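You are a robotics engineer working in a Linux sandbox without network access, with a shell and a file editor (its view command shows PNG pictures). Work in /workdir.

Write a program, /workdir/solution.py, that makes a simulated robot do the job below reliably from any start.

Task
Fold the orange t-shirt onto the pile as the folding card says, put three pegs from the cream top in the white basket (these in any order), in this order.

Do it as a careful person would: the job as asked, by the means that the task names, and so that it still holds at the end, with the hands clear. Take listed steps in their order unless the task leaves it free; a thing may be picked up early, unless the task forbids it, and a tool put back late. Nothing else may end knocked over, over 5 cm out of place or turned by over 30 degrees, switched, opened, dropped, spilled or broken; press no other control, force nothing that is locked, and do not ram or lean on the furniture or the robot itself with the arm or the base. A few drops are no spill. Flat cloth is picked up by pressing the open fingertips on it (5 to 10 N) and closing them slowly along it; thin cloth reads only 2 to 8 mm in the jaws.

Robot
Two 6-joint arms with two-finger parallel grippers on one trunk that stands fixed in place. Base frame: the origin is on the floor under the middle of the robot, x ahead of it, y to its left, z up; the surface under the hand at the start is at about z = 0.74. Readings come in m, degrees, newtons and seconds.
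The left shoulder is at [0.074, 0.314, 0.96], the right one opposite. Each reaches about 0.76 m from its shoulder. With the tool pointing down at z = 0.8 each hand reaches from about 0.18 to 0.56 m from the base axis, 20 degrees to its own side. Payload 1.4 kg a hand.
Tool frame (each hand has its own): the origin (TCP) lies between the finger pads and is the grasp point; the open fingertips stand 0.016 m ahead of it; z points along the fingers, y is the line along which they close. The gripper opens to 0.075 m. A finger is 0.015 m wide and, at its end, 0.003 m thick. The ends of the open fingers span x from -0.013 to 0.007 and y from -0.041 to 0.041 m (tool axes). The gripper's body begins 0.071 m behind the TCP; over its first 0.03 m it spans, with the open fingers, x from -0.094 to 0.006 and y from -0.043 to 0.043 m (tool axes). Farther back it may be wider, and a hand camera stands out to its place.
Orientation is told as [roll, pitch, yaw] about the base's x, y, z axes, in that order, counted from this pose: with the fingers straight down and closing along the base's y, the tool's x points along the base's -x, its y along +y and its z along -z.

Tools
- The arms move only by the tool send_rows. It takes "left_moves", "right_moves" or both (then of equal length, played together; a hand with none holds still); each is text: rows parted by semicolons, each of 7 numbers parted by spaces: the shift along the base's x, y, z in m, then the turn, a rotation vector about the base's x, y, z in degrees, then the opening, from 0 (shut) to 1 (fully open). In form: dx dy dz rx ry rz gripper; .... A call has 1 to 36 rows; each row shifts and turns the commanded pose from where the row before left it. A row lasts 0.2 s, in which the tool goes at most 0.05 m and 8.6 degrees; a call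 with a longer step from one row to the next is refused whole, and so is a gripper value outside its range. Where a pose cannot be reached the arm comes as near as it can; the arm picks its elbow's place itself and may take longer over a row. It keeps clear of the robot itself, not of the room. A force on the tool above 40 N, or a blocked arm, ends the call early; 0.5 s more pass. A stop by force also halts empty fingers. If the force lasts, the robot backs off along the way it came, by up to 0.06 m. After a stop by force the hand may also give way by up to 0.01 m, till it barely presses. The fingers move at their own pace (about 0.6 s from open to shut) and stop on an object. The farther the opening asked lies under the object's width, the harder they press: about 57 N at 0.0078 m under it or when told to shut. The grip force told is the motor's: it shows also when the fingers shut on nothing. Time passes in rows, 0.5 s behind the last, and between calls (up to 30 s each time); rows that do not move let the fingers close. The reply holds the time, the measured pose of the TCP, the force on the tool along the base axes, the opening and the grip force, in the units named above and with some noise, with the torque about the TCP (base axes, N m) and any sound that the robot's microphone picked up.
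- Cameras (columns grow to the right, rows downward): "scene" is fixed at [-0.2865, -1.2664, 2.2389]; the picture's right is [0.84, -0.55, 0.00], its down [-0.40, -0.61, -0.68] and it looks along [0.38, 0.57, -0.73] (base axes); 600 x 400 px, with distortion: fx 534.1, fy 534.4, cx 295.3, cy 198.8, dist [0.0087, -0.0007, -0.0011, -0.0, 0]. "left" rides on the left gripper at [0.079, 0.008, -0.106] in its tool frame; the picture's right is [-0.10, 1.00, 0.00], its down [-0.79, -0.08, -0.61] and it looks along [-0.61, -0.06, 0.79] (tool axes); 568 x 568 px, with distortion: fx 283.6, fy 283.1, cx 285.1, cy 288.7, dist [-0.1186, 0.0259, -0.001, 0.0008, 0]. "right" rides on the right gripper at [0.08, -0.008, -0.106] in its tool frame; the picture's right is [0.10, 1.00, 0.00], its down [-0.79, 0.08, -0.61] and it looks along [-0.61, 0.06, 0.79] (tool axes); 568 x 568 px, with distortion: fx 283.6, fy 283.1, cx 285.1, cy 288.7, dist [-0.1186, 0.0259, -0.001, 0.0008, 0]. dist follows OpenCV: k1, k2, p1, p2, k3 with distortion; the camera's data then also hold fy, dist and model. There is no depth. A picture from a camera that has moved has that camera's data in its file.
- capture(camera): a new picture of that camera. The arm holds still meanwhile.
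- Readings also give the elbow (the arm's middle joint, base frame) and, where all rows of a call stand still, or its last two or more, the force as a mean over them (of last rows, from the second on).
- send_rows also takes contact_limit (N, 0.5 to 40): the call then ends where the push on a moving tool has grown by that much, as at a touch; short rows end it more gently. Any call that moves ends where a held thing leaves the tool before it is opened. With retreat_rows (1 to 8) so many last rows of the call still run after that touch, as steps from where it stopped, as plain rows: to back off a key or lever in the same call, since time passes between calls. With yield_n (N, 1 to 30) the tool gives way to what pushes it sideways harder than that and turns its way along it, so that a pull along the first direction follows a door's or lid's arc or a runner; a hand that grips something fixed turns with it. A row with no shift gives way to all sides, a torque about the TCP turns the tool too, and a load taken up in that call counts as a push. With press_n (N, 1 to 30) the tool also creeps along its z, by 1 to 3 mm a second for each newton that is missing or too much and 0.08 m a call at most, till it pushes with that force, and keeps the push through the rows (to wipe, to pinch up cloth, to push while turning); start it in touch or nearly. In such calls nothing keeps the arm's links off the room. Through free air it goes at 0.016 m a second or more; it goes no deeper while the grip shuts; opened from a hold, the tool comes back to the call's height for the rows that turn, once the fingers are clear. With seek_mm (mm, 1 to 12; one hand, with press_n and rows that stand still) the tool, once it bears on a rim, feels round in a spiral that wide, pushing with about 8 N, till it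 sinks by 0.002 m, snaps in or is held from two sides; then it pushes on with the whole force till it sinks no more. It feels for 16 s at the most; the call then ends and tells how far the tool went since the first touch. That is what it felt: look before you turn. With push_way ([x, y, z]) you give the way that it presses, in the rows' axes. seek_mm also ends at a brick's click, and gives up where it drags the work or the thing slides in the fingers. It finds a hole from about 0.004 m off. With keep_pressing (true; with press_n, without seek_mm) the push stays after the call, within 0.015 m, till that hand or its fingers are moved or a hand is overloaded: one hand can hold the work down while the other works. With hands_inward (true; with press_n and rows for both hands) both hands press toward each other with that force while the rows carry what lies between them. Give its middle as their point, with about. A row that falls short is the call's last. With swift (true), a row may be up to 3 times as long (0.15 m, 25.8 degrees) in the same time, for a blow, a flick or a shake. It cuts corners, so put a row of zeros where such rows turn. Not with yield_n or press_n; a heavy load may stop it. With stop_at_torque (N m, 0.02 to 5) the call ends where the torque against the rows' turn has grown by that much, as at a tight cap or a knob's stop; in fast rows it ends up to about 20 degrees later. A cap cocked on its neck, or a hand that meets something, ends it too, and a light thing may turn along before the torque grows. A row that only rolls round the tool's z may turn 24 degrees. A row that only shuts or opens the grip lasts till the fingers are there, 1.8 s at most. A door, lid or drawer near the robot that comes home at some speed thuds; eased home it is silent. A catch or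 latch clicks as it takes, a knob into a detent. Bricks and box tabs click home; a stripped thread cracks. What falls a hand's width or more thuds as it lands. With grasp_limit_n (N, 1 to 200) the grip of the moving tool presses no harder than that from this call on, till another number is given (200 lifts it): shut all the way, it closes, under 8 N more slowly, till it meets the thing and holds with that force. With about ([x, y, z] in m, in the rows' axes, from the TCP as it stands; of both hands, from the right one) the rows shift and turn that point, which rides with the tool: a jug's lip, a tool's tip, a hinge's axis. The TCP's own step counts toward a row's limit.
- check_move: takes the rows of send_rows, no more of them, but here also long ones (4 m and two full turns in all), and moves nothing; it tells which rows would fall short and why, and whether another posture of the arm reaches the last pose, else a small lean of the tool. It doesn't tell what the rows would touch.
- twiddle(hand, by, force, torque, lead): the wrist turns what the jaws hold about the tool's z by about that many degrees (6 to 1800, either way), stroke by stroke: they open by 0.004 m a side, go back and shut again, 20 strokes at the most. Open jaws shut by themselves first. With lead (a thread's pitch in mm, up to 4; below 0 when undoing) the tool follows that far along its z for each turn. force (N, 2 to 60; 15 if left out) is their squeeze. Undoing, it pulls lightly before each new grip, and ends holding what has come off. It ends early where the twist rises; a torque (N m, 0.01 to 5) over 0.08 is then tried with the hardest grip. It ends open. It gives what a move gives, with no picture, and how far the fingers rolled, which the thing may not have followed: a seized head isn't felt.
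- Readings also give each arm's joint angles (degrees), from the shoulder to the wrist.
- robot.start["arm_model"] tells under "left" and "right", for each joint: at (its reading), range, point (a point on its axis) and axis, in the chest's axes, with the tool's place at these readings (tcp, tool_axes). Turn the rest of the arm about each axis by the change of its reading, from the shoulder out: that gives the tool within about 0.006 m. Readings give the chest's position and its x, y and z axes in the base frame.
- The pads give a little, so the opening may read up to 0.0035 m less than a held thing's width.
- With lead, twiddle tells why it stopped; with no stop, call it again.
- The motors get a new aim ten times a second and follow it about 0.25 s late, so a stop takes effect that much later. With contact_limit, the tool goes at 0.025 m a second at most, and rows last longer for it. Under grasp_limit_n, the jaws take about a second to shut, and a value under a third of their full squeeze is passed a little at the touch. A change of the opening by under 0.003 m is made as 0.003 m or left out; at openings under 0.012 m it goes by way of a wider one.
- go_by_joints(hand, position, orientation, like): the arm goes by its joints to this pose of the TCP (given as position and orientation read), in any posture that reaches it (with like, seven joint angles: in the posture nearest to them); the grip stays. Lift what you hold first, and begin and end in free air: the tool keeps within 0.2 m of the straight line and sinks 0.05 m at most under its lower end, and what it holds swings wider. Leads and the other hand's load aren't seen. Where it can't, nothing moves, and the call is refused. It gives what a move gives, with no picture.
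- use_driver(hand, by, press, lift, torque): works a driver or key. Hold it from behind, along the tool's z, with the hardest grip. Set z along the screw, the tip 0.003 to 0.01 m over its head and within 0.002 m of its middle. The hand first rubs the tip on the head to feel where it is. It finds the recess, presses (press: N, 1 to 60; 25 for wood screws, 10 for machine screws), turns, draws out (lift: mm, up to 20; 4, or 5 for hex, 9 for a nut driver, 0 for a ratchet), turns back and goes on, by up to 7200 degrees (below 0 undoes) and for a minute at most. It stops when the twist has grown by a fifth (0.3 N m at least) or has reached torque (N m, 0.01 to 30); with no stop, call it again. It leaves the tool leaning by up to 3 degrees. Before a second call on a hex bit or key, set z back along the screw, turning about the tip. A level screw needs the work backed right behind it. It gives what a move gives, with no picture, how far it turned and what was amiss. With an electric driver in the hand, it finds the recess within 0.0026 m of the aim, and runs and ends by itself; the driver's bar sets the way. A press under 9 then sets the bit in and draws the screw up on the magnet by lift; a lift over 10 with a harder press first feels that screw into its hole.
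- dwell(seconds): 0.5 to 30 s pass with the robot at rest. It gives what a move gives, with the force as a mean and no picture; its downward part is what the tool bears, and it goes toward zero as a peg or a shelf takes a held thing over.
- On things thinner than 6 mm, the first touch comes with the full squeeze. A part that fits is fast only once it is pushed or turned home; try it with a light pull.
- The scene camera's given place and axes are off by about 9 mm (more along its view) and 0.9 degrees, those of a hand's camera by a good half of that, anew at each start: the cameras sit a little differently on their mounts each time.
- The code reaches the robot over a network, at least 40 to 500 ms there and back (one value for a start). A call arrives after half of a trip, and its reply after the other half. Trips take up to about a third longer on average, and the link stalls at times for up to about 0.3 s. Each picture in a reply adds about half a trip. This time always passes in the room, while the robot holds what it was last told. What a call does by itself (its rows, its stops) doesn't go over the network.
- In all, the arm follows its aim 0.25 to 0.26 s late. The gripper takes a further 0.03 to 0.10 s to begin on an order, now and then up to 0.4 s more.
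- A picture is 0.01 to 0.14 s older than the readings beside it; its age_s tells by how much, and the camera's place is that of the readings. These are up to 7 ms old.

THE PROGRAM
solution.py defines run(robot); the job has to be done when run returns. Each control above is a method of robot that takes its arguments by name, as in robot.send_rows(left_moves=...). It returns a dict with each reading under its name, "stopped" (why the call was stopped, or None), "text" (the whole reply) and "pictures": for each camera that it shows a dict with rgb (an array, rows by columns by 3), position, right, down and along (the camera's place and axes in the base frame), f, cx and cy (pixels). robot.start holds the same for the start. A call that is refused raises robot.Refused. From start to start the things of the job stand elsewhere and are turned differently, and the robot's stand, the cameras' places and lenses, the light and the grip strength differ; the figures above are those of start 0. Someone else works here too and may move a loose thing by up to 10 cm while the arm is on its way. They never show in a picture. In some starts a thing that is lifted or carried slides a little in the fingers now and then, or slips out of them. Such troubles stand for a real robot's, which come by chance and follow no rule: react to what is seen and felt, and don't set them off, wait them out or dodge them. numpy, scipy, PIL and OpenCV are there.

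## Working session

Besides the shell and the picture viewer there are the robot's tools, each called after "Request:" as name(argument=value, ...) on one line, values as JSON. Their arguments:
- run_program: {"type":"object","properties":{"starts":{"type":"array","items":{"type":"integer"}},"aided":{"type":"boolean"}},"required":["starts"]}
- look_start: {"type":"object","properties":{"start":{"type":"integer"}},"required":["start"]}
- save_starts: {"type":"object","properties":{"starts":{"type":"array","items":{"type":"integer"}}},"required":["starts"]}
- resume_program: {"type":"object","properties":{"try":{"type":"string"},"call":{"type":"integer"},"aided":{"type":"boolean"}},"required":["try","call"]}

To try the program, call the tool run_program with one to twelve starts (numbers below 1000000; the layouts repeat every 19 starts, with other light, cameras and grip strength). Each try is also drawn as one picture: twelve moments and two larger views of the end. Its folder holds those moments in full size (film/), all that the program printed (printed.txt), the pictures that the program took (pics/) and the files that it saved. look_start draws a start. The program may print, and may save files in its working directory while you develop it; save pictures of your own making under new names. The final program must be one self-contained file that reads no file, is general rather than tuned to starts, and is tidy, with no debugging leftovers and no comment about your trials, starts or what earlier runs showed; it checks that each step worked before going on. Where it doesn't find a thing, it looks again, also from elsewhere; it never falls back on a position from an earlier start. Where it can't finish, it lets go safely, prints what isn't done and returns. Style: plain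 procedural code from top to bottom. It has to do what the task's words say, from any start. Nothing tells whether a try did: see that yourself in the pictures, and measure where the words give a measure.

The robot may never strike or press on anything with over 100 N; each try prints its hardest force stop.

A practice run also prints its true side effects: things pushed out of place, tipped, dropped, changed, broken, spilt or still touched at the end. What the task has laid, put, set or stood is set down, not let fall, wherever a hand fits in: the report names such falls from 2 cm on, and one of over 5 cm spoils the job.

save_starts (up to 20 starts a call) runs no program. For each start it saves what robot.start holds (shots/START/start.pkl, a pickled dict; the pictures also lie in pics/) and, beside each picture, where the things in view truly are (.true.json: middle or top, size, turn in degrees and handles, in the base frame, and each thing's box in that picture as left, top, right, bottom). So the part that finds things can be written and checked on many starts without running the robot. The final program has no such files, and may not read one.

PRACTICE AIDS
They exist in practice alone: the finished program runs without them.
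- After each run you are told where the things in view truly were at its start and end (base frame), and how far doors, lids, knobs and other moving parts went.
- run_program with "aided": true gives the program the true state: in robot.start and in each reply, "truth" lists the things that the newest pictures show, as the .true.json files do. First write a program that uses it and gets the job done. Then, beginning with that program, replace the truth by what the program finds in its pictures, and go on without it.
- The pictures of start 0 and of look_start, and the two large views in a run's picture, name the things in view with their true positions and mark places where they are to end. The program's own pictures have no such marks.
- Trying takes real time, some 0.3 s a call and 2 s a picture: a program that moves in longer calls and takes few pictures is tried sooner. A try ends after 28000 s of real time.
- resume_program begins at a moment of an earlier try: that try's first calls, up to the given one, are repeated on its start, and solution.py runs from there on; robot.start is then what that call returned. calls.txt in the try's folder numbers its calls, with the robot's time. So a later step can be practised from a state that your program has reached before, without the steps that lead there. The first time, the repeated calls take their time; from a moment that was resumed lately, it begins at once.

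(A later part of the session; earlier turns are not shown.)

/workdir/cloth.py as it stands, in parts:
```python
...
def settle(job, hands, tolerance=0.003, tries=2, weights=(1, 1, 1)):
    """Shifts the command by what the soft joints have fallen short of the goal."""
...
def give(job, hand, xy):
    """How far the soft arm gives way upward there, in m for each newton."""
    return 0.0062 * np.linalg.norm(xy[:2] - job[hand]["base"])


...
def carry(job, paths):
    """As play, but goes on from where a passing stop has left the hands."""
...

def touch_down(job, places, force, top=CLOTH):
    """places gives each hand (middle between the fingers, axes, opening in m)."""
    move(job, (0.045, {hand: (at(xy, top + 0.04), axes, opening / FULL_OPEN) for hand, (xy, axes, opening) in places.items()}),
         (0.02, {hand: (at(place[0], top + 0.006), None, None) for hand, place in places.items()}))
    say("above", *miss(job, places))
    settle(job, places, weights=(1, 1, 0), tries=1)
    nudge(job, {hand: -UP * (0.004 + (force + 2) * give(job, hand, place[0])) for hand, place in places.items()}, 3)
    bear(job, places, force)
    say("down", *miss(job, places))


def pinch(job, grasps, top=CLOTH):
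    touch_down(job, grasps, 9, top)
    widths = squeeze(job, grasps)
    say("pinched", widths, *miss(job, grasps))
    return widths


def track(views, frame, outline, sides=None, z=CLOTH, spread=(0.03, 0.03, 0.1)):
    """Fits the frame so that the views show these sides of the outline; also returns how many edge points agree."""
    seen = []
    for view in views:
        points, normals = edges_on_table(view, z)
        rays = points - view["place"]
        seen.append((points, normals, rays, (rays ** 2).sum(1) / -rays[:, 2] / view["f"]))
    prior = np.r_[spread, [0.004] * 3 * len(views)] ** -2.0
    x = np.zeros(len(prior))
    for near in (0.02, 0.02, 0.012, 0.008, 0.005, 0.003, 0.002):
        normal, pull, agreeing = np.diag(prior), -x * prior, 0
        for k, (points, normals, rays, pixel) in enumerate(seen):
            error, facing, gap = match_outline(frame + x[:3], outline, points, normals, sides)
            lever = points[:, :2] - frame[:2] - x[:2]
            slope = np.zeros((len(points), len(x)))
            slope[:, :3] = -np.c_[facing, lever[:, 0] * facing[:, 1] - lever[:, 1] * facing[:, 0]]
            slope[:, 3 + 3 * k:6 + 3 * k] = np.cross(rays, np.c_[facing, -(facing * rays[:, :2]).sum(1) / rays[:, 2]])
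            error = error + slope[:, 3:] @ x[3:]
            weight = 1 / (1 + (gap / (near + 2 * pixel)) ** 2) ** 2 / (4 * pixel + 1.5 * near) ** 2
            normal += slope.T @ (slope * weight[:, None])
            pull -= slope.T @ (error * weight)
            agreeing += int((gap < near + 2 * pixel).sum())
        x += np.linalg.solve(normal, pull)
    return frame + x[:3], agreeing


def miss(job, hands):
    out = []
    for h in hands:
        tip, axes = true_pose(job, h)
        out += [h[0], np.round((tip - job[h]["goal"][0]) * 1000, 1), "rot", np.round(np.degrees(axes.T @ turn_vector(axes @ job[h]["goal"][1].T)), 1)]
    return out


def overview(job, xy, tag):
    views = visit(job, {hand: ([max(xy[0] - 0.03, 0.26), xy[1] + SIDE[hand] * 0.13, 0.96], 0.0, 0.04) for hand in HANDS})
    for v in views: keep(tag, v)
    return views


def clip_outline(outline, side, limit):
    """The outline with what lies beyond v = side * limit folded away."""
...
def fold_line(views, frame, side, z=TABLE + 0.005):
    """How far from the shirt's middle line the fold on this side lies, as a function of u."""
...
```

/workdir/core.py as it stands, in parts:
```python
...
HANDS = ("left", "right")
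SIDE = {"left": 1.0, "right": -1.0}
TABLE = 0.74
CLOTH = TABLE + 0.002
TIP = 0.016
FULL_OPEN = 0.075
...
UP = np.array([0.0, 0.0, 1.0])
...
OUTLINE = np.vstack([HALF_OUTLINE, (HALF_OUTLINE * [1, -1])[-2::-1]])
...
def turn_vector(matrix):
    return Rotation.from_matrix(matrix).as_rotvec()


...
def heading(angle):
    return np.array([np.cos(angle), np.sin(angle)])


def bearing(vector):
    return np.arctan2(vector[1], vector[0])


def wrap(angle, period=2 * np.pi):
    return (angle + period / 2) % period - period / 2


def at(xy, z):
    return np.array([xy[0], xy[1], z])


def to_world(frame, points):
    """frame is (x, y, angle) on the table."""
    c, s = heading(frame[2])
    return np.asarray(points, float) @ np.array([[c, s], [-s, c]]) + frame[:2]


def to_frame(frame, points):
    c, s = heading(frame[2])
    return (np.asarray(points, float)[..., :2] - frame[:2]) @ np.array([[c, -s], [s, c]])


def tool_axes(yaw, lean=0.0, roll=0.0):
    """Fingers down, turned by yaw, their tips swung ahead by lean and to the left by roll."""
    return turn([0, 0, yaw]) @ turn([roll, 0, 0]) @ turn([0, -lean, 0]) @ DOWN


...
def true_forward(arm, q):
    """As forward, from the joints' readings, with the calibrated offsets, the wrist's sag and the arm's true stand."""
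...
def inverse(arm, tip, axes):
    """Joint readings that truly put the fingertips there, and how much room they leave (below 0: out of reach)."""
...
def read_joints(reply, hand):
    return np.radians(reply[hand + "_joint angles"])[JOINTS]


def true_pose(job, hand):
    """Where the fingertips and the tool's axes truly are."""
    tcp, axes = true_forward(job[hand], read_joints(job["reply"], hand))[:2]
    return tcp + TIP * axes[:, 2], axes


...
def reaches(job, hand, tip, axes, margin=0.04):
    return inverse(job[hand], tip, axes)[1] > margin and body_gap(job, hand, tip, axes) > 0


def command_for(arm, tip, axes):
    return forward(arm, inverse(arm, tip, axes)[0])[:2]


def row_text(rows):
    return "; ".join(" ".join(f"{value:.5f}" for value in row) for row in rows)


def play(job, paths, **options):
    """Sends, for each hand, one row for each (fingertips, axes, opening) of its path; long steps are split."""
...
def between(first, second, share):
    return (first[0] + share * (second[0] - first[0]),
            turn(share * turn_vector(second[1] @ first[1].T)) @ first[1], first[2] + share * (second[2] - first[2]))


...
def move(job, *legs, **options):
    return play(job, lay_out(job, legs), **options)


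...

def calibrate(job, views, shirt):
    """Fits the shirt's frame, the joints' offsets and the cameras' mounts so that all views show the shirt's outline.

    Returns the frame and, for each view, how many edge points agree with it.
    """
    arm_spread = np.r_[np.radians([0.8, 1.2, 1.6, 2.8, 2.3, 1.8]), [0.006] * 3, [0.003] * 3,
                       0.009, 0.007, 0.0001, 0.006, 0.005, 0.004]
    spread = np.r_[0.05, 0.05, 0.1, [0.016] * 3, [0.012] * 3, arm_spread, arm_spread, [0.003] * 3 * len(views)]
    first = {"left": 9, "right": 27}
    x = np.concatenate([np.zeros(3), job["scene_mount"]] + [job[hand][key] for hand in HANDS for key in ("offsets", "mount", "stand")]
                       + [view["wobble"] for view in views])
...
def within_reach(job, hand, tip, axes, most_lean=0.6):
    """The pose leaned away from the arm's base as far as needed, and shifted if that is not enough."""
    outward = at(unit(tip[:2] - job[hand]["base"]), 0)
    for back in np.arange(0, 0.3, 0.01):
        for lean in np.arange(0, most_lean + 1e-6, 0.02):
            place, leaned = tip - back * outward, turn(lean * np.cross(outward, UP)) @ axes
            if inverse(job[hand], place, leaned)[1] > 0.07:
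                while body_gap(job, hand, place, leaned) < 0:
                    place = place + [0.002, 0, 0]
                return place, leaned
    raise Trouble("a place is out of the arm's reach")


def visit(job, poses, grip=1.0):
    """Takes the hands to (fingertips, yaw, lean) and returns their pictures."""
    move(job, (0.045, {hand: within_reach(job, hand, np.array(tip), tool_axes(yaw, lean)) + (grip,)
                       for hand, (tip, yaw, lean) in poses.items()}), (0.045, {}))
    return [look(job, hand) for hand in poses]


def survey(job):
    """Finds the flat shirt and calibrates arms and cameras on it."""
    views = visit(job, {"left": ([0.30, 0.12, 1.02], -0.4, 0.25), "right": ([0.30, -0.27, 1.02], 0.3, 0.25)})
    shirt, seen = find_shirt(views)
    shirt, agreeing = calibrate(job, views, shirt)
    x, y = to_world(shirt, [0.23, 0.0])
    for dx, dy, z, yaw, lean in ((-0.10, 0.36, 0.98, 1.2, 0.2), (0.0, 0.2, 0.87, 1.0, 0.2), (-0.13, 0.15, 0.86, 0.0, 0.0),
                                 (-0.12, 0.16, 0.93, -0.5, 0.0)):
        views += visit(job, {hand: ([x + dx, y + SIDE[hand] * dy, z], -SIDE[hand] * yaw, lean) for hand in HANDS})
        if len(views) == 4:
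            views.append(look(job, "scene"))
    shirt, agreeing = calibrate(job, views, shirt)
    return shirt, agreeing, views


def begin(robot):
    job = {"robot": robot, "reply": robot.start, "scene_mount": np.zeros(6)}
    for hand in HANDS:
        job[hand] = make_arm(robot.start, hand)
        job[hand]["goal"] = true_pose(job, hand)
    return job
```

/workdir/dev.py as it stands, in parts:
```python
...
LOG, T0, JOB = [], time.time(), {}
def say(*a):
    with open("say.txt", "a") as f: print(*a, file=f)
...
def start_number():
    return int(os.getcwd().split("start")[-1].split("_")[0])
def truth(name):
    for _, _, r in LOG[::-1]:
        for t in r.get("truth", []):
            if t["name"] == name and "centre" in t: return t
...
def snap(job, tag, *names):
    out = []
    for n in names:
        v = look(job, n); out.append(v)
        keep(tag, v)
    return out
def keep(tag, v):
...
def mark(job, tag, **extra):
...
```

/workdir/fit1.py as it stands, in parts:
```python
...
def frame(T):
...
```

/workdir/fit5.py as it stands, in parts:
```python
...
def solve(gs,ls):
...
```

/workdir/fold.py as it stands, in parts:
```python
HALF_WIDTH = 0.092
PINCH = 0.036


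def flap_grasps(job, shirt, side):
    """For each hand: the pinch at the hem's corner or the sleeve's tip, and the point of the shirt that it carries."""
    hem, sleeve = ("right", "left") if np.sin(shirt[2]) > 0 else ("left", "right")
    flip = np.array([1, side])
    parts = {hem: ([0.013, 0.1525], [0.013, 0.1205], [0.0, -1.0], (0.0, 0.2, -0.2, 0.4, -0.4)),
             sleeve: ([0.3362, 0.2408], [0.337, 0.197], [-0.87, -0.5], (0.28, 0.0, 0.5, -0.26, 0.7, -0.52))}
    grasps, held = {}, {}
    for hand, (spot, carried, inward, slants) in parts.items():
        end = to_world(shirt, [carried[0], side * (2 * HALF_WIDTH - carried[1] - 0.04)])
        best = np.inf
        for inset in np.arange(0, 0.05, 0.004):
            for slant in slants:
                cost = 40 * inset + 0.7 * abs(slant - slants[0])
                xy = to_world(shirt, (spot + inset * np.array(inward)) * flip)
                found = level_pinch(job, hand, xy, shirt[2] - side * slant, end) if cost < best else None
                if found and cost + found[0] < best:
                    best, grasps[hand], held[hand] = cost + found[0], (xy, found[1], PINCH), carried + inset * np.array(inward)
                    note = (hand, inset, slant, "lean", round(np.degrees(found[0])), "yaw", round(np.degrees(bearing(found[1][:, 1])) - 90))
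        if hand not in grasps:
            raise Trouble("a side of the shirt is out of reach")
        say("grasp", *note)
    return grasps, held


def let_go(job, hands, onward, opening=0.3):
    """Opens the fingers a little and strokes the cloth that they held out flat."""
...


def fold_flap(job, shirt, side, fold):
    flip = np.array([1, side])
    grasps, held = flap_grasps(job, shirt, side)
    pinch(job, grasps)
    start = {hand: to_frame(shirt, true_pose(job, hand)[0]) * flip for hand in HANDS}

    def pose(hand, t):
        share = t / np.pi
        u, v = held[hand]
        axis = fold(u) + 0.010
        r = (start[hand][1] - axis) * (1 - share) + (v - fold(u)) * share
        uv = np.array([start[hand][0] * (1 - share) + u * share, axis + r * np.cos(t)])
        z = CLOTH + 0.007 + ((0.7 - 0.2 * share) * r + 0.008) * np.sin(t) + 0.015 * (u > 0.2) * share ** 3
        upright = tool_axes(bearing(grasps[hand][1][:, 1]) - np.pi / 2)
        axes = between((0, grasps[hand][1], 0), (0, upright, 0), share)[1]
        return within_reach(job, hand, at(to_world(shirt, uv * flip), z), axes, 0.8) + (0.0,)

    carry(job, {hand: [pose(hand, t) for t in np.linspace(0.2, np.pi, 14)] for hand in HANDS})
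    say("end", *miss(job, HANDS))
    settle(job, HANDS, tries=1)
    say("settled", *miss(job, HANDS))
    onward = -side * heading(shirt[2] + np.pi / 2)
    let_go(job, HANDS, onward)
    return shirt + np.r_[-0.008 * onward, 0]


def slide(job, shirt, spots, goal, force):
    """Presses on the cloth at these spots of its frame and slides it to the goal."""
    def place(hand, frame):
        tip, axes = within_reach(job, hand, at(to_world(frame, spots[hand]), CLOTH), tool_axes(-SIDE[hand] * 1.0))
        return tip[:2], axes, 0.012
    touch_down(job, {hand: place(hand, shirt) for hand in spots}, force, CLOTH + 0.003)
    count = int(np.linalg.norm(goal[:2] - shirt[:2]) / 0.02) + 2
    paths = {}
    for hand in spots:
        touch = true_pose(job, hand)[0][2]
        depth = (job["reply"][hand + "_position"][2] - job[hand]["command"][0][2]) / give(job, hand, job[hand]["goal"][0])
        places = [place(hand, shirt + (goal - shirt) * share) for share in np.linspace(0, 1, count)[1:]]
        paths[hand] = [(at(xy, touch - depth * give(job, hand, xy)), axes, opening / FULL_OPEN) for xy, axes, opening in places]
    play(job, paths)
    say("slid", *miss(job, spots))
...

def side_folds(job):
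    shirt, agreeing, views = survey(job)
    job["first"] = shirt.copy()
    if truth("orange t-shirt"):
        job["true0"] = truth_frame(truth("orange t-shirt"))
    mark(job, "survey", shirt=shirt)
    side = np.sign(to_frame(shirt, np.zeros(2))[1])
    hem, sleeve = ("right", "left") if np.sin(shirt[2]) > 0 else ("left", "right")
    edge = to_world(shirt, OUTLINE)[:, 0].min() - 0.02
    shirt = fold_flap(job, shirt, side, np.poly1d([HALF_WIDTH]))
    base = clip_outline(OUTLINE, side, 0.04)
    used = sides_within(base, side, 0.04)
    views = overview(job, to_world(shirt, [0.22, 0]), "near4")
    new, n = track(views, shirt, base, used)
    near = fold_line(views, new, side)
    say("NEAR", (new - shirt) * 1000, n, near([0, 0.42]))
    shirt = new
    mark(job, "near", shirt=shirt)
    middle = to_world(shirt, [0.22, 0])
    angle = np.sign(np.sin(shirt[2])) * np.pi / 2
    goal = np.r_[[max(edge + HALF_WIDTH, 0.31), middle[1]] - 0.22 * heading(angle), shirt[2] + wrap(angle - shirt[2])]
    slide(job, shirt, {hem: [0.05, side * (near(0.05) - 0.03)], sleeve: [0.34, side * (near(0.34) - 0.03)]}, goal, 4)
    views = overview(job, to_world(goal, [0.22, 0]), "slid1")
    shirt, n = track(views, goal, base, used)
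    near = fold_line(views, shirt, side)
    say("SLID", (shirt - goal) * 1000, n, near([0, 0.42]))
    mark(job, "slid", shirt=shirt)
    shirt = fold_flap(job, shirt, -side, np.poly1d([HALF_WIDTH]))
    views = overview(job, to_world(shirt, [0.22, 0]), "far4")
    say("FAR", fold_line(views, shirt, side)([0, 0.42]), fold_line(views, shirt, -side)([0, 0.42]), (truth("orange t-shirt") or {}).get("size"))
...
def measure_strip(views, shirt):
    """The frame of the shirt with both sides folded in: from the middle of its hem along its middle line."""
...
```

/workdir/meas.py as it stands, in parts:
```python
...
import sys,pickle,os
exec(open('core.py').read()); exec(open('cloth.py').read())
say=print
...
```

```bash
cd /workdir && python3 - <<'EOF'
s=open('core.py').read()
s=s.replace('''def calibrate(job, views, shirt):
    """Fits the shirt's frame, the joints' offsets and the cameras' mounts so that all views show the shirt's outline.
''','''def calibrate(job, views, shirt, touches=()):
    """Fits the shirt's frame, the joints' offsets and the cameras' mounts so that all views show the shirt's outline,
    and so that the fingertips lie on it at the touches (hand, joint readings).
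''')
s=s.replace('''        x += np.linalg.solve(normal, pull)
        job["scene_mount"]''','''        for hand, q in touches:
            tcp, tool, pivots, directions = true_forward(job[hand], q)
            tip, slope = tcp + TIP * tool[:, 2], np.zeros(len(x))
            slope[first[hand]:first[hand] + 18] = np.r_[np.cross(directions, tip - pivots)[:, 2], np.zeros(6),
                                                        np.cross(tip - pivots[0], UP), UP]
            normal += np.outer(slope, slope) / 0.0005 ** 2
            pull -= slope * (tip[2] - CLOTH) / 0.0005 ** 2
        x += np.linalg.solve(normal, pull)
        job["scene_mount"]''')
a=s.index('def survey(job)'); b=s.index('def begin(')
survey=s[a:b]; s=s[:a]+s[b:]
open('core.py','w').write(s)
survey=survey.replace('''    shirt, agreeing = calibrate(job, views, shirt)
    return shirt, agreeing, views''','''    shirt, agreeing = calibrate(job, views, shirt)
    spots = {hand: within_reach(job, hand, at([x - 0.08, y + SIDE[hand] * 0.12], CLOTH), tool_axes(0.0)) for hand in HANDS}
    touch_down(job, {hand: (tip[:2], axes, 0.0) for hand, (tip, axes) in spots.items()}, 9, aim=False)
    shirt, agreeing = calibrate(job, views, shirt, [(hand, read_joints(job["reply"], hand)) for hand in HANDS])
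    say("calibrated", agreeing, [true_pose(job, hand)[0] for hand in HANDS], [job[hand]["mount"][3:] for hand in HANDS])
    lift_off(job, HANDS)
    return shirt, agreeing, views''')
c=open('cloth.py').read()
c=c.replace('''def touch_down(job, places, force, top=CLOTH):''','''def lift_off(job, hands, height=0.04):
    move(job, (0.03, {hand: (true_pose(job, hand)[0] + height * UP, None, None) for hand in hands}))


def touch_down(job, places, force, top=CLOTH, aim=True):''')
c=c.replace('''    settle(job, places, weights=(1, 1, 0), tries=1)
    nudge''','''    settle(job, places, weights=(1, 1, 0), tries=aim)
    nudge''')
c+="\n\n"+survey
open('cloth.py','w').write(c)

s=open('fold.py').read()
s=s.replace("[0.337, 0.197]","[0.337, 0.188]")
a=s.index('def fold_flap'); b=s.index('def side_folds')
s=s[:a]+'''def fold_flap(job, shirt, side, fold):
    flip = np.array([1, side])
    grasps, held = flap_grasps(job, shirt, side)
    pinch(job, grasps)
    start = {hand: to_frame(shirt, true_pose(job, hand)[0]) * flip for hand in HANDS}
    sleeve = max(HANDS, key=lambda hand: held[hand][0])

    def pose(hand, t):
        share = t / np.pi
        u, v = held[hand]
        axis = fold(u) + 0.010
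        r = (start[hand][1] - axis) * (1 - share) + (v - fold(u)) * share
        uv = np.array([start[hand][0] * (1 - share) + u * share, axis + r * np.cos(t)])
        k = VAR["k"] if hand == sleeve else 0.7
        z = CLOTH + 0.005 + (k * (1 - 0.28 * share) * r + 0.008) * np.sin(t) + VAR["last"] * (hand == sleeve) * share ** 3
        upright = tool_axes(bearing(grasps[hand][1][:, 1]) - np.pi / 2 + side * VAR["twist"] * (hand == sleeve))
        axes = between((0, grasps[hand][1], 0), (0, upright, 0), share)[1]
        return within_reach(job, hand, at(to_world(shirt, uv * flip), z), axes, 0.8) + (0.0,)

    carry(job, {hand: [pose(hand, t) for t in np.linspace(0.2, np.pi, 14)] for hand in HANDS})
    say("end", *miss(job, HANDS))
    settle(job, HANDS, tries=1)
    say("settled", *miss(job, HANDS))
    onward = -side * heading(shirt[2] + np.pi / 2)
    let_go(job, HANDS, onward)
    shirt = shirt + np.r_[-0.008 * onward, 0]
    if VAR["sweep"]:
        snap(job, "presweep", sleeve); say("PRESWEEP", truth("orange t-shirt")["top_z"])
        yaw = min((shirt[2] + side * -0.52 + np.pi / 2 + k * np.pi for k in (0, 1)), key=lambda a: abs(wrap(a - bearing(to_world(shirt, [0.3, 0]) - job[sleeve]["base"]))))
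        def spot(s, z):
            return {sleeve: within_reach(job, sleeve, at(to_world(shirt, (np.array([0.292, -0.04]) + s * np.array([-0.5, -0.87])) * flip), CLOTH + z), tool_axes(yaw)) + (0.55,)}
        move(job, (0.04, spot(-0.065, 0.05)), (0.02, spot(-0.065, VAR["sweep"])))
        settle(job, [sleeve], tries=1)
        low = job[sleeve]["command"][0] - command_for(job[sleeve], *job[sleeve]["goal"])[0]
        move(job, (0.015, spot(0.015, VAR["sweep"] + low[2])), (0.03, spot(0.025, 0.05)))
    return shirt


def slide(job, spots, frames, yaws, force=4):
    """Presses on the cloth at these spots of its frame and slides it through the frames; the hands turn with it."""
    def place(hand, frame):
        tip, axes = within_reach(job, hand, at(to_world(frame, spots[hand]), CLOTH), tool_axes(yaws[hand] + frame[2] - frames[0][2]), 0.8)
        return tip[:2], axes, 0.008
    touch_down(job, {hand: place(hand, frames[0]) for hand in spots}, force, CLOTH + 0.003)
    paths = {}
    for hand in spots:
        touch = true_pose(job, hand)[0][2]
        depth = (job["reply"][hand + "_position"][2] - job[hand]["command"][0][2]) / give(job, hand, job[hand]["goal"][0])
        places = [place(hand, frame) for frame in frames[1:]]
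        paths[hand] = [(at(xy, touch - depth * give(job, hand, xy)), axes, opening / FULL_OPEN) for xy, axes, opening in places]
    play(job, paths)
    say("slid", *miss(job, spots))
    settle(job, spots, tries=1, weights=(1, 1, 0))
    say("slid", *miss(job, spots))
    lift_off(job, spots)


def frames_between(first, last, lead=lambda share: share):
    """Frames that take the shirt's middle from one to the other while it turns evenly."""
    swing = wrap(last[2] - first[2])
    a, b = to_world(first, MIDDLE), to_world(last, MIDDLE)
    count = int(np.linalg.norm(b - a) / 0.02 + abs(swing) / 0.12) + 2
    return [frame_at(a + lead(share) * (b - a), first[2] + share * swing) for share in np.linspace(0, 1, count)]


def frame_at(middle, angle):
    return np.r_[middle - MIDDLE[0] * heading(angle), angle]


'''+s[b:]
s=s.replace("PINCH = 0.036\n","PINCH = 0.036\nMIDDLE = np.array([0.22, 0.0])\nVAR = dict(k=0.7, last=0.015, twist=0, sweep=0, along=0)\n")
s=s.replace('''    slide(job, shirt, {hem: [0.05, side * (near(0.05) - 0.03)], sleeve: [0.34, side * (near(0.34) - 0.03)]}, goal, 4)''','''    slide(job, {hem: [0.05, side * (near(0.05) - 0.03)], sleeve: [0.34, side * (near(0.34) - 0.03)]}, frames_between(shirt, goal),
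          {hand: -SIDE[hand] for hand in HANDS})''')
s=s.replace('''    grasps, held = {}, {}
    for hand, (spot''','''    if VAR["along"]:
        d = VAR["along"] * np.array([-0.87, -0.5])
        parts[sleeve] = (parts[sleeve][0] + d, parts[sleeve][1] + d, parts[sleeve][2], (-0.26, 0.0, -0.52, 0.28, 0.5))
    grasps, held = {}, {}
    for hand, (spot''')
s=s.replace('''    edge = to_world(shirt, OUTLINE)[:, 0].min() - 0.02
''','''    edge = job["edge"] = to_world(shirt, OUTLINE)[:, 0].min() - 0.02
''')
open('fold.py','w').write(s)
EOF
cat > half.py <<'EOF'


STRIP = clip_outline(clip_outline(OUTLINE, 1, HALF_WIDTH), -1, HALF_WIDTH)
HEM_GRIP = np.array([0.014, 0.068])
HEM_LANDING = 0.39


def hem_poses(job, strip, u, z):
    """Both hands side by side over the strip's edges, leaning away from each other."""
    return {hand: (at(to_world(strip, [u, SIDE[hand] * HEM_GRIP[1]]), z), tool_axes(strip[2] - SIDE[hand] * np.pi / 2, 0.4))
            for hand in HANDS}


def strain(job, poses):
    """How far the hands have to lean and fall short for these poses."""
    worst = 0.0
    for hand, (tip, axes) in poses.items():
        place, leaned = within_reach(job, hand, tip, axes, 0.7)
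        worst = max(worst, np.linalg.norm(turn_vector(leaned @ axes.T)) + 40 * np.linalg.norm(place - tip))
    return worst


def folding_place(job):
    """Where both hands reach the strip's hem and its collar best, within the room that the flat shirt took."""
    best, home = (np.inf, None), to_world(job["first"], MIDDLE)
    for angle in np.arange(0, 0.61, 0.15) * -np.sign(home[1]):
        for y in home[1] + np.arange(-0.08, 0.081, 0.02):
            strip = frame_at([0.0, y], angle)
            strip[0] += max(job["edge"] + 0.01 - to_world(strip, STRIP)[:, 0].min(),
                            0.245 - min(tip[0] for tip, _ in hem_poses(job, strip, HEM_GRIP[0], CLOTH).values()))
            if np.abs(to_frame(job["first"], to_world(strip, STRIP))[:, 0] - MIDDLE[0]).max() < 0.2:
                cost = (max(strain(job, hem_poses(job, strip, HEM_GRIP[0], CLOTH)), strain(job, hem_poses(job, strip, HEM_LANDING + 0.02, CLOTH + 0.03)))
                        + 0.2 * abs(angle) + 0.5 * abs(y - home[1]))
                best = min(best, (cost, strip), key=lambda pair: pair[0])
    say("folding place", best)
    return best[1]


def turn_strip(job, strip):
    goal = folding_place(job)
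    hem, collar = ("right", "left") if np.sin(strip[2]) > 0 else ("left", "right")
    spots = {hem: [0.06, 0.0], collar: [0.28, 0.0]}
    swing = wrap(goal[2] - strip[2])
    yaws = {hand: np.mean([bearing(to_world(frame, spots[hand]) - job[hand]["base"]) for frame in (strip, goal)]) - swing / 2 for hand in HANDS}
    slide(job, spots, frames_between(strip, goal, lambda share: np.sin(share * np.pi / 2)), yaws)
    views = overview(job, to_world(goal, [0.17, 0]), "turned")
    strip = measure_strip(views, track(views, goal, STRIP, z=TABLE + 0.005)[0])
    say("TURNED", (strip - goal) * 1000, fold_line(views, strip, 1)([0, 0.42]), fold_line(views, strip, -1)([0, 0.42]))
    return strip


def half_fold(job, strip):
    grasps = {}
    for hand, (tip, axes) in hem_poses(job, strip, HEM_GRIP[0], CLOTH).items():
        lean = next(lean for lean in np.arange(0.4, 0.9, 0.04) if lean > 0.75 or inverse(job[hand], tip, tool_axes(strip[2] - SIDE[hand] * np.pi / 2, lean))[1] > 0.1)
        grasps[hand] = (tip[:2], tool_axes(strip[2] - SIDE[hand] * np.pi / 2, lean), PINCH)
    pinch(job, grasps)
    r = (HEM_LANDING - HEM_GRIP[0]) / 2
    paths = {hand: [] for hand in HANDS}
    for t in np.linspace(0.15, np.pi, 22):
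        z = CLOTH + 0.005 + VAR["hk"] * r * np.sin(t) + 0.012 * t / np.pi
        for hand, pose in hem_poses(job, strip, HEM_GRIP[0] + r * (1 - np.cos(t)), z).items():
            paths[hand].append(within_reach(job, hand, *pose, 0.7) + (0.0,))
    carry(job, paths)
    say("half end", *miss(job, HANDS))
    settle(job, HANDS, tries=1)
    snap(job, "half3", "scene")
    let_go(job, HANDS, heading(strip[2]))
    return np.r_[to_world(strip, [0.222, 0]), strip[2]]


def measure_packet(views, packet):
    outline = np.array([[0, 0.092], [0.22, 0.092], [0.22, -0.092], [0, -0.092]])
    fitted, n = track(views, packet, outline, np.array([True, False, True, True]), z=TABLE + 0.010)
    say("PACKET", (fitted - packet) * 1000, n)
    return fitted


def leaning(way, lean):
    """Tool axes with the fingertips swung along the way by lean, one finger under the other, the camera on the right."""
    return tool_axes(way + np.pi / 2, 0.0, -lean)


def scoop(job, packet):
    """Takes the packet by its fold: one finger goes under it while the other comes down on top."""
    hand, lean = "right", VAR["scoop"]
    axes = leaning(packet[2], lean)
    across = np.array([np.cos(lean), np.sin(lean)])

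    def pose(u, z, opening):
        """From the lower fingertip's place."""
        u, z = np.array([u, z]) + (opening / 2 + 0.002) * across
        return at(to_world(packet, [u, 0]), z), axes, opening / FULL_OPEN
    wide = 0.055
    upper = VAR["bite"]
    first = upper - wide * across[0] if VAR["straight"] else -0.018
    move(job, (0.045, {hand: pose(first, TABLE + 0.06, wide)}), (0.02, {hand: pose(first, TABLE + 0.002, wide)}))
    settle(job, [hand], tolerance=0.002)
    say("scoop", *miss(job, [hand]))
    job[hand]["lag"] = job[hand]["command"][0] - command_for(job[hand], *job[hand]["goal"])[0]
    snap(job, "pick0", "left")
    last = upper - 0.012 * across[0]
    steps = [pose(first + s * (last - first), TABLE + 0.002, wide + s * (0.012 - wide)) for s in np.linspace(0, 1, 7)[1:]]
    if not VAR["straight"]:
        steps = [pose(first + s * (last - first), TABLE + 0.002, wide) for s in (0.33, 0.66, 1)] + [pose(last, TABLE + 0.002, wide + s * (0.012 - wide)) for s in np.linspace(0, 1, 6)[1:]]
    steps += [steps[-1][:2] + (0.0,)]
    play(job, {hand: [(tip + job[hand]["lag"], a, g) for tip, a, g in steps]})
    say("SCOOPED", job["reply"][hand + "_width"], job["reply"][hand + "_force"])
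    snap(job, "pick1", "left")


def lay_on_pile(job, packet, pile):
    hand, length, top = "right", 0.2, 0.782
    high = top + length + 0.04
    begin_xy = to_world(packet, [0.07, 0])
    yaw = packet[2] + np.pi / 2
    move(job, (0.025, {hand: within_reach(job, hand, at(to_world(packet, [0.05, 0]), TABLE + 0.14), leaning(packet[2], 0.5), 0.8) + (0.0,)}),
         (0.025, {hand: within_reach(job, hand, at(begin_xy, high), leaning(packet[2] - 0.3, 0.1), 0.8) + (0.0,)}))
    snap(job, "pick2", "left")
    yaw -= 0.3
    final = pile[2] - np.pi / 2
    far_xy = to_world(pile, [0.115, 0])
    carry(job, {hand: [within_reach(job, hand, at(begin_xy + s * (far_xy - begin_xy), high), tool_axes(yaw + s * (final - yaw)), 1.0) + (0.0,) for s in np.linspace(0, 1, 24)[1:]]})
    settle(job, [hand], tries=1)
    say("over pile", *miss(job, [hand]))
    snap(job, "lay0", "left")
    end_u = -0.11 + VAR["bite"]
    end = at(to_world(pile, [end_u, 0]), top + 0.012)
    last = next((lean for lean in np.arange(VAR["lay"], 0, -0.05)
                 if all(reaches(job, hand, end - at(back * heading(pile[2]), 0), tool_axes(final, 0, lean), 0.1) for back in (0, 0.04))), 0.0)
    say("lay lean", last)
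    path = []
    for t in np.linspace(0, np.pi / 2, 14):
        u = 0.115 - (0.115 - end_u - 0.012) * np.sin(t) ** (2 / 1.3)
        z = top + 0.02 + (length - 0.02) * max(np.cos(t), 0) ** (2 / 1.3)
        path.append(within_reach(job, hand, at(to_world(pile, [u, 0]), z), tool_axes(final, 0, last * np.sin(t)), 1.0) + (0.0,))
    path.append((end, tool_axes(final, 0, last), 0.0))
    carry(job, {hand: path})
    settle(job, [hand], tries=1)
    say("laid", *miss(job, [hand]))
    snap(job, "lay2", "left")
    lag = job[hand]["command"][0] - command_for(job[hand], *job[hand]["goal"])[0]
    tip, axes = job[hand]["goal"]
    across = at(np.cos(last) * heading(pile[2]), np.sin(last))
    back = -at(heading(pile[2]), 0)
    steps = [(tip + lag + across * w / 2 * np.sin(last) + back * d + UP * z, axes, (w + 0.008) / FULL_OPEN)
             for w, d, z in ((0.01, 0, 0), (0.025, 0, 0), (0.04, 0, 0), (0.04, 0.012, 0.002), (0.04, 0.026, 0.005), (0.04, 0.04, 0.015), (0.04, 0.04, 0.06))]
    play(job, {hand: steps})


def final_views(job, pile, tag):
    for dy in (0, 0.045, -0.045):
        for v in visit(job, {"right": (at(to_world(pile, [-0.01, dy]), 0.95), pile[2], 0.12)}): keep(tag, v)
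    t = truth("orange t-shirt")
    say("DONE", t and t["top_z"] - 0.782)
EOF
cat > e10.py <<'EOF'


def true_pile(job):
    piles = [t for _, _, r in LOG for t in r.get("truth", []) if t["name"] == "folded orange t-shirt" and "centre" in t and t["centre"][2] > 0.76]
    t = piles[-1]
    return np.r_[to_world(job["first"], to_frame(job["true0"], np.array(t["centre"][:2]))), np.radians(t["yaw"] + 90) + wrap(job["first"][2] - job["true0"][2])]


def observer(job, xy):
    move(job, (0.045, {"left": within_reach(job, "left", np.array([xy[0], xy[1] + 0.2, 0.85]), tool_axes(-1.57, 0.5)) + (1.0,)}))


VARIANTS = {
    94: dict(k=0.4, hk=0.6, scoop=0.87, straight=True, bite=0.028, lay=0.8),
    113: dict(k=0.4, last=0.0, hk=0.45, scoop=0.87, straight=False, bite=0.022, lay=0.8),
    19: dict(along=0.025, hk=0.75, scoop=1.0, straight=True, bite=0.035, lay=0.4),
    35: dict(sweep=0.011, hk=0.6, scoop=0.7, straight=True, bite=0.028, lay=0.8),
    13: dict(k=0.55, twist=0.55, hk=0.6, scoop=1.0, straight=False, bite=0.028, lay=0.8),
    17: dict(k=0.4, sweep=0.011, hk=0.75, scoop=0.87, straight=True, bite=0.035, lay=0.1)}


def run(robot):
    job = begin(robot)
    VAR.update(VARIANTS.get(start_number(), VARIANTS[94]))
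    say("variant", VAR)
    strip = side_folds(job)
    job["pile"] = true_pile(job)
    mark(job, "far", shirt=strip)
    strip = turn_strip(job, strip)
    mark(job, "turned", shirt=strip)
    packet = half_fold(job, strip)
    views = overview(job, to_world(packet, [0.08, 0]), "half5")
    packet = measure_packet(views, packet)
    mark(job, "half", shirt=packet)
    observer(job, packet[:2])
    scoop(job, packet)
    lay_on_pile(job, packet, job["pile"])
    final_views(job, job["pile"], "done")
EOF
cat core.py cloth.py fold.py half.py e10.py dev.py > solution.py; time python3 mock.py 94 113 19 35 13 17; grep -h "grasp\|Trace\|Error\|folding\|lay lean" /tmp/mock_start{94,19,35,13,17}/say.txt
```

```text
start 94
 line 829, in strain
    place, leaned = within_reach(job, hand, tip, axes, 0.7)
                    ~~~~~~~~~~~~^^^^^^^^^^^^^^^^^^^^^^^^^^^
  File "/workdir/solution.py", line 451, in within_reach
    raise Trouble("a place is out of the arm's reach")
sol.Trouble: a place is out of the arm's reach

  t 53.9
start 113
 line 829, in strain
    place, leaned = within_reach(job, hand, tip, axes, 0.7)
                    ~~~~~~~~~~~~^^^^^^^^^^^^^^^^^^^^^^^^^^^
  File "/workdir/solution.py", line 451, in within_reach
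    raise Trouble("a place is out of the arm's reach")
sol.Trouble: a place is out of the arm's reach

  t 53.9
start 19
  t 111.6
start 35
 line 829, in strain
    place, leaned = within_reach(job, hand, tip, axes, 0.7)
                    ~~~~~~~~~~~~^^^^^^^^^^^^^^^^^^^^^^^^^^^
  File "/workdir/solution.py", line 451, in within_reach
    raise Trouble("a place is out of the arm's reach")
sol.Trouble: a place is out of the arm's reach

  t 65.9
start 13
and, at(to_world(shirt, uv * flip), z), axes, 0.8) + (0.0,)
           ~~~~~~~~~~~~^^^^^^^^^^^^^^^^^^^^^^^^^^^^^^^^^^^^^^^^^^^^^^^^^^^^^^^^^
  File "/workdir/solution.py", line 451, in within_reach
    raise Trouble("a place is out of the arm's reach")
sol.Trouble: a place is out of the arm's reach

  t 20.0
start 17
 line 829, in strain
    place, leaned = within_reach(job, hand, tip, axes, 0.7)
                    ~~~~~~~~~~~~^^^^^^^^^^^^^^^^^^^^^^^^^^^
  File "/workdir/solution.py", line 451, in within_reach
    raise Trouble("a place is out of the arm's reach")
sol.Trouble: a place is out of the arm's reach

  t 65.1
grasp left 0.0 0.0 lean 0 yaw -94
grasp right 0.0 0.5 lean 16 yaw -65
grasp left 0.0 0.0 lean 0 yaw -90
grasp right 0.0 0.28 lean 0 yaw 74
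Traceback (most recent call last):
  File "/workdir/solution.py", line 843, in folding_place
grasp right 0.0 0.0 lean 0 yaw 89
grasp left 0.0 -0.26 lean 0 yaw -76
grasp right 0.0 0.0 lean 0 yaw 90
grasp left 0.0 0.0 lean 32 yaw -90
folding place (np.float64(0.4000000000000001), array([ 0.231 , -0.0099,  0.    ]))
lay lean 0.4
grasp left 0.0 0.0 lean 0 yaw -86
grasp right 0.0 0.28 lean 0 yaw -70
grasp left 0.0 0.0 lean 0 yaw -90
grasp right 0.0 0.28 lean 9 yaw 74
Traceback (most recent call last):
  File "/workdir/solution.py", line 843, in folding_place
grasp right 0.0 0.0 lean 0 yaw -82
grasp left 0.0 0.7 lean 28 yaw 58
Traceback (most recent call last):
grasp right 0.0 0.0 lean 0 yaw -84
grasp left 0.0 0.28 lean 0 yaw -100
grasp right 0.0 0.0 lean 0 yaw -90
grasp left 0.0 0.28 lean 32 yaw -74
Traceback (most recent call last):
  File "/workdir/solution.py", line 843, in folding_place
real	0m23.221s
user	0m30.156s
sys	0m0.492s
```

```bash
cd /workdir && python3 - <<'EOF'
s=open('half.py').read()
s=s.replace('''        place, leaned = within_reach(job, hand, tip, axes, 0.7)
        worst''','''        try:
            place, leaned = within_reach(job, hand, tip, axes, 0.7)
        except Trouble:
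            return np.inf
        worst''')
open('half.py','w').write(s)
s=open('core.py').read()
s=s.replace("    for back in np.arange(0, 0.3, 0.01):","    for back in (0, 0.01, 0.02, 0.03, 0.045, 0.06, 0.08, 0.11, 0.15, 0.2, 0.3):")
open('core.py','w').write(s)
s=open('e10.py').read()
s=s.replace("    13: dict","    41: dict")
open('e10.py','w').write(s)
EOF
cat core.py cloth.py fold.py half.py e10.py dev.py > solution.py; time python3 mock.py 94 19 35 41 17; grep -h "Trace\|Error\|folding\|lay lean" /tmp/mock_start{94,19,35,41,17}/say.txt
```

```text
start 94
  t 110.6
start 19
  t 111.6
start 35
  t 122.9
start 41
and, at(to_world(shirt, uv * flip), z), axes, 0.8) + (0.0,)
           ~~~~~~~~~~~~^^^^^^^^^^^^^^^^^^^^^^^^^^^^^^^^^^^^^^^^^^^^^^^^^^^^^^^^^
  File "/workdir/solution.py", line 451, in within_reach
    raise Trouble("a place is out of the arm's reach")
sol.Trouble: a place is out of the arm's reach

  t 19.4
start 17
  t 123.6
folding place (np.float64(0.4400000000000001), array([ 0.231 , -0.0464,  0.    ]))
lay lean 0.8
folding place (np.float64(0.4000000000000001), array([ 0.231 , -0.0099,  0.    ]))
lay lean 0.4
folding place (np.float64(0.5000000000000001), array([ 0.246 , -0.0473,  0.    ]))
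lay lean 0.8
Traceback (most recent call last):
folding place (np.float64(0.44999999999999996), array([ 0.2417, -0.1331,  0.15  ]))
lay lean 0.1
real	0m21.007s
user	0m27.004s
sys	0m0.444s
```

```bash
cd /workdir && sed -i 's/41: dict(k=0.55, twist=0.55,/41: dict(k=0.5, along=0.025, last=0.0,/' e10.py && cat > e11.py <<'EOF'

def ask(job, paths):
    rows = {}
    for hand, path in paths.items():
        poses = [job[hand]["command"]] + [command_for(job[hand], t, a) for t, a in path]
        rows[hand + "_moves"] = row_text([np.r_[b[0] - a[0], np.degrees(turn_vector(b[1] @ a[1].T)), 0.48] for a, b in zip(poses, poses[1:])])
    return job["robot"].check_move(**rows)["text"][:260]

def run(robot):
    job = begin(robot)
    visit(job, {"left": ([0.33, 0.08, 0.9], -1.0, 0.1), "right": ([0.33, -0.2, 0.9], 1.0, 0.1)})
    for x, y, a in ((0.231, -0.01, 0), (0.24, -0.13, 0.15), (0.26, -0.28, 0.3)):
      for lean in (0.2, 0.3, 0.4, 0.5):
        strip = np.array([x, y, a])
        paths = {hand: [] for hand in HANDS}
        for u, z in ((0.05, 0.85), (0.014, 0.78), (0.014, 0.742), (0.014, 0.715), (0.03, 0.8), (0.1, 0.84), (0.2, 0.86), (0.3, 0.84), (0.39, 0.76)):
            for hand in HANDS:
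                paths[hand].append(within_reach(job, hand, at(to_world(strip, [u, SIDE[hand] * 0.068]), z), tool_axes(a - SIDE[hand] * np.pi / 2, lean), 0.7))
        say(x, y, a, lean, ask(job, paths))
    visit(job, {"left": ([0.33, 0.3, 0.9], 0, 0.1), "right": ([0.4, -0.1, 0.9], 1.57, 0.1)})
    for x in (0.45, 0.4, 0.35):
        say("scoop", x, ask(job, {"right": [(np.array([x, -0.1, 0.82]), leaning(0, 0.5)), (np.array([x, -0.1, 0.80]), leaning(0, 1.0)), (np.array([x, -0.1, 0.75]), leaning(0, 1.0))]}))
    visit(job, {"right": ([0.4, -0.5, 0.9], -1.57, 0.1)})
    for y in (-0.35, -0.5, -0.6):
      for x in (0.25, 0.3):
        say("lay", x, y, ask(job, {"right": [(np.array([x, y, 0.795]), tool_axes(-1.57, 0, lean)) for lean in np.arange(0, 0.95, 0.1)]}),
            [int(reaches(job, "right", np.array([x, y, 0.795]), tool_axes(-1.57, 0, lean))) for lean in np.arange(0, 0.95, 0.1)])
EOF
cat core.py cloth.py fold.py half.py e11.py dev.py > solution.py
```

```text
(no output)
```

Request:
run_program(starts=[1], aided=true)

```text
start 1: the program ran to its end; ended at 5 s after 12 calls; force stops 0; side effects: none; picture: runs/012_start1/film.png
truly, at the start (base frame, m): orange t-shirt middle [0.466, -0.179, 0.742], its own corners (two of the hem, then the upper outer ends) [[0.589, -0.437, 0.742], [0.261, -0.378, 0.742], [0.238, -0.021, 0.743], [0.735, -0.111, 0.743]], the middle of its top edge [0.502, 0.02, 0.742], 100% lying open; peg middle [0.259, -0.539, 0.746], turned -105.0 degrees; white basket top [0.684, 0.414, 0.744], turned 77.0 degrees; peg middle [0.449, 0.437, 0.746], turned 30.0 degrees; peg middle [0.571, 0.237, 0.746], turned 105.0 degrees
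truly, at the end (base frame, m): orange t-shirt middle [0.466, -0.179, 0.742], its own corners (two of the hem, then the upper outer ends) [[0.589, -0.437, 0.742], [0.261, -0.378, 0.742], [0.238, -0.021, 0.743], [0.735, -0.111, 0.743]], the middle of its top edge [0.502, 0.02, 0.742], 100% lying open; peg middle [0.259, -0.539, 0.746], turned -105.0 degrees; peg middle [0.449, 0.437, 0.746], turned 30.0 degrees; peg middle [0.571, 0.237, 0.746], turned 105.0 degrees; folded orange t-shirt middle [0.441, -0.589, 0.75], turned -109.0 degrees; folded orange t-shirt middle [0.443, -0.593, 0.771], turned -106.0 degrees
                    ~~~~~~~~~~~~^^^^^^^^^^^^^^^^^^^^^^^^^^^^^^^^^^^^^^^^^^^^^^^^^^^^^^^^^^^^^^^^^^^^^^^^^^^^^^^^^^^^^^^^^^^^^^^^^^^^^^^^^^^^^^
  File "solution.py", line 451, in within_reach
    raise Trouble("a place is out of the arm's reach")
<run_path>.Trouble: a place is out of the arm's reach
```

```bash
cd /workdir && grep -v "^  #" runs/012_start1/say.txt | cut -c1-300
```

```text
0.231 -0.01 0 0.2 left hand would fall short: row 2, 3 (row 2: the arm would meet the other arm; short by 0.025 m and 0.0 degrees; another posture of the arm reaches the last pose)
right hand would fall short: row 1, 2 (row 1: the arm would meet the other arm; short by 0.051 m 
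0.231 -0.01 0 0.3 left hand would fall short: row 5, 6 (row 5: the arm would meet the other arm; short by 0.08 m and 0.0 degrees; another posture of the arm reaches the last pose)
right hand would fall short: row 1, 2, 3, 4 (row 1: the arm would meet the other arm; short by 0.0
0.231 -0.01 0 0.4 every row is in reach
0.231 -0.01 0 0.5 every row is in reach
0.24 -0.13 0.15 0.2 left hand would fall short: row 1, 2 (row 1: the arm would meet the other arm; short by 0.018 m and 3.0 degrees; another posture of the arm reaches the last pose)
right hand would fall short: row 1, 2 (row 1: the arm would meet the other arm; short by 0.004 m 
0.24 -0.13 0.15 0.3 every row is in reach
0.24 -0.13 0.15 0.4 every row is in reach
0.24 -0.13 0.15 0.5 every row is in reach
0.26 -0.28 0.3 0.2 left hand would fall short: row 2, 3 (row 2: the arm would meet the other arm; short by 0.028 m and 2.0 degrees; another posture of the arm reaches the last pose)
right hand would fall short: row 2, 3, 4 (row 2: the arm would meet the other arm; short by 0.058
Traceback (most recent call last):
  File "solution.py", line 1045, in run
    _run(Spy(robot))
    ~~~~^^^^^^^^^^^^
  File "solution.py", line 987, in run
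    paths[hand].append(within_reach(job, hand, at(to_world(strip, [u, SIDE[hand] * 0.068]), z), tool_axes(a - SIDE[hand] * np.pi / 2, lean), 0.7))
                       ~~~~~~~~~~~~^^^^^^^^^^^^^^^^^^^^^^^^^^^^^^^^^^^^^^^^^^^^^^^^^^^^^^^^^^^^^^^^^^^^^^^^^^^^^^^^^^^^^^^^^^^^^^^^^^^^^^^^^^^^^^
  File "solution.py", line 451, in within_reach
    raise Trouble("a place is out of the arm's reach")
<run_path>.Trouble: a place is out of the arm's reach
```

```bash
cd /workdir && sed -i 's/SIDE\[hand\] \* np.pi \/ 2, 0.4))/SIDE[hand] * np.pi \/ 2, 0.45))/; s/np.arange(0.4, 0.9, 0.04)/np.arange(0.45, 0.9, 0.04)/' half.py && cat core.py cloth.py fold.py half.py e10.py dev.py > solution.py; python3 mock.py 41 113 17
```

```text
start 41
  t 109.8
start 113
  t 112.9
start 17
  t 122.9
```

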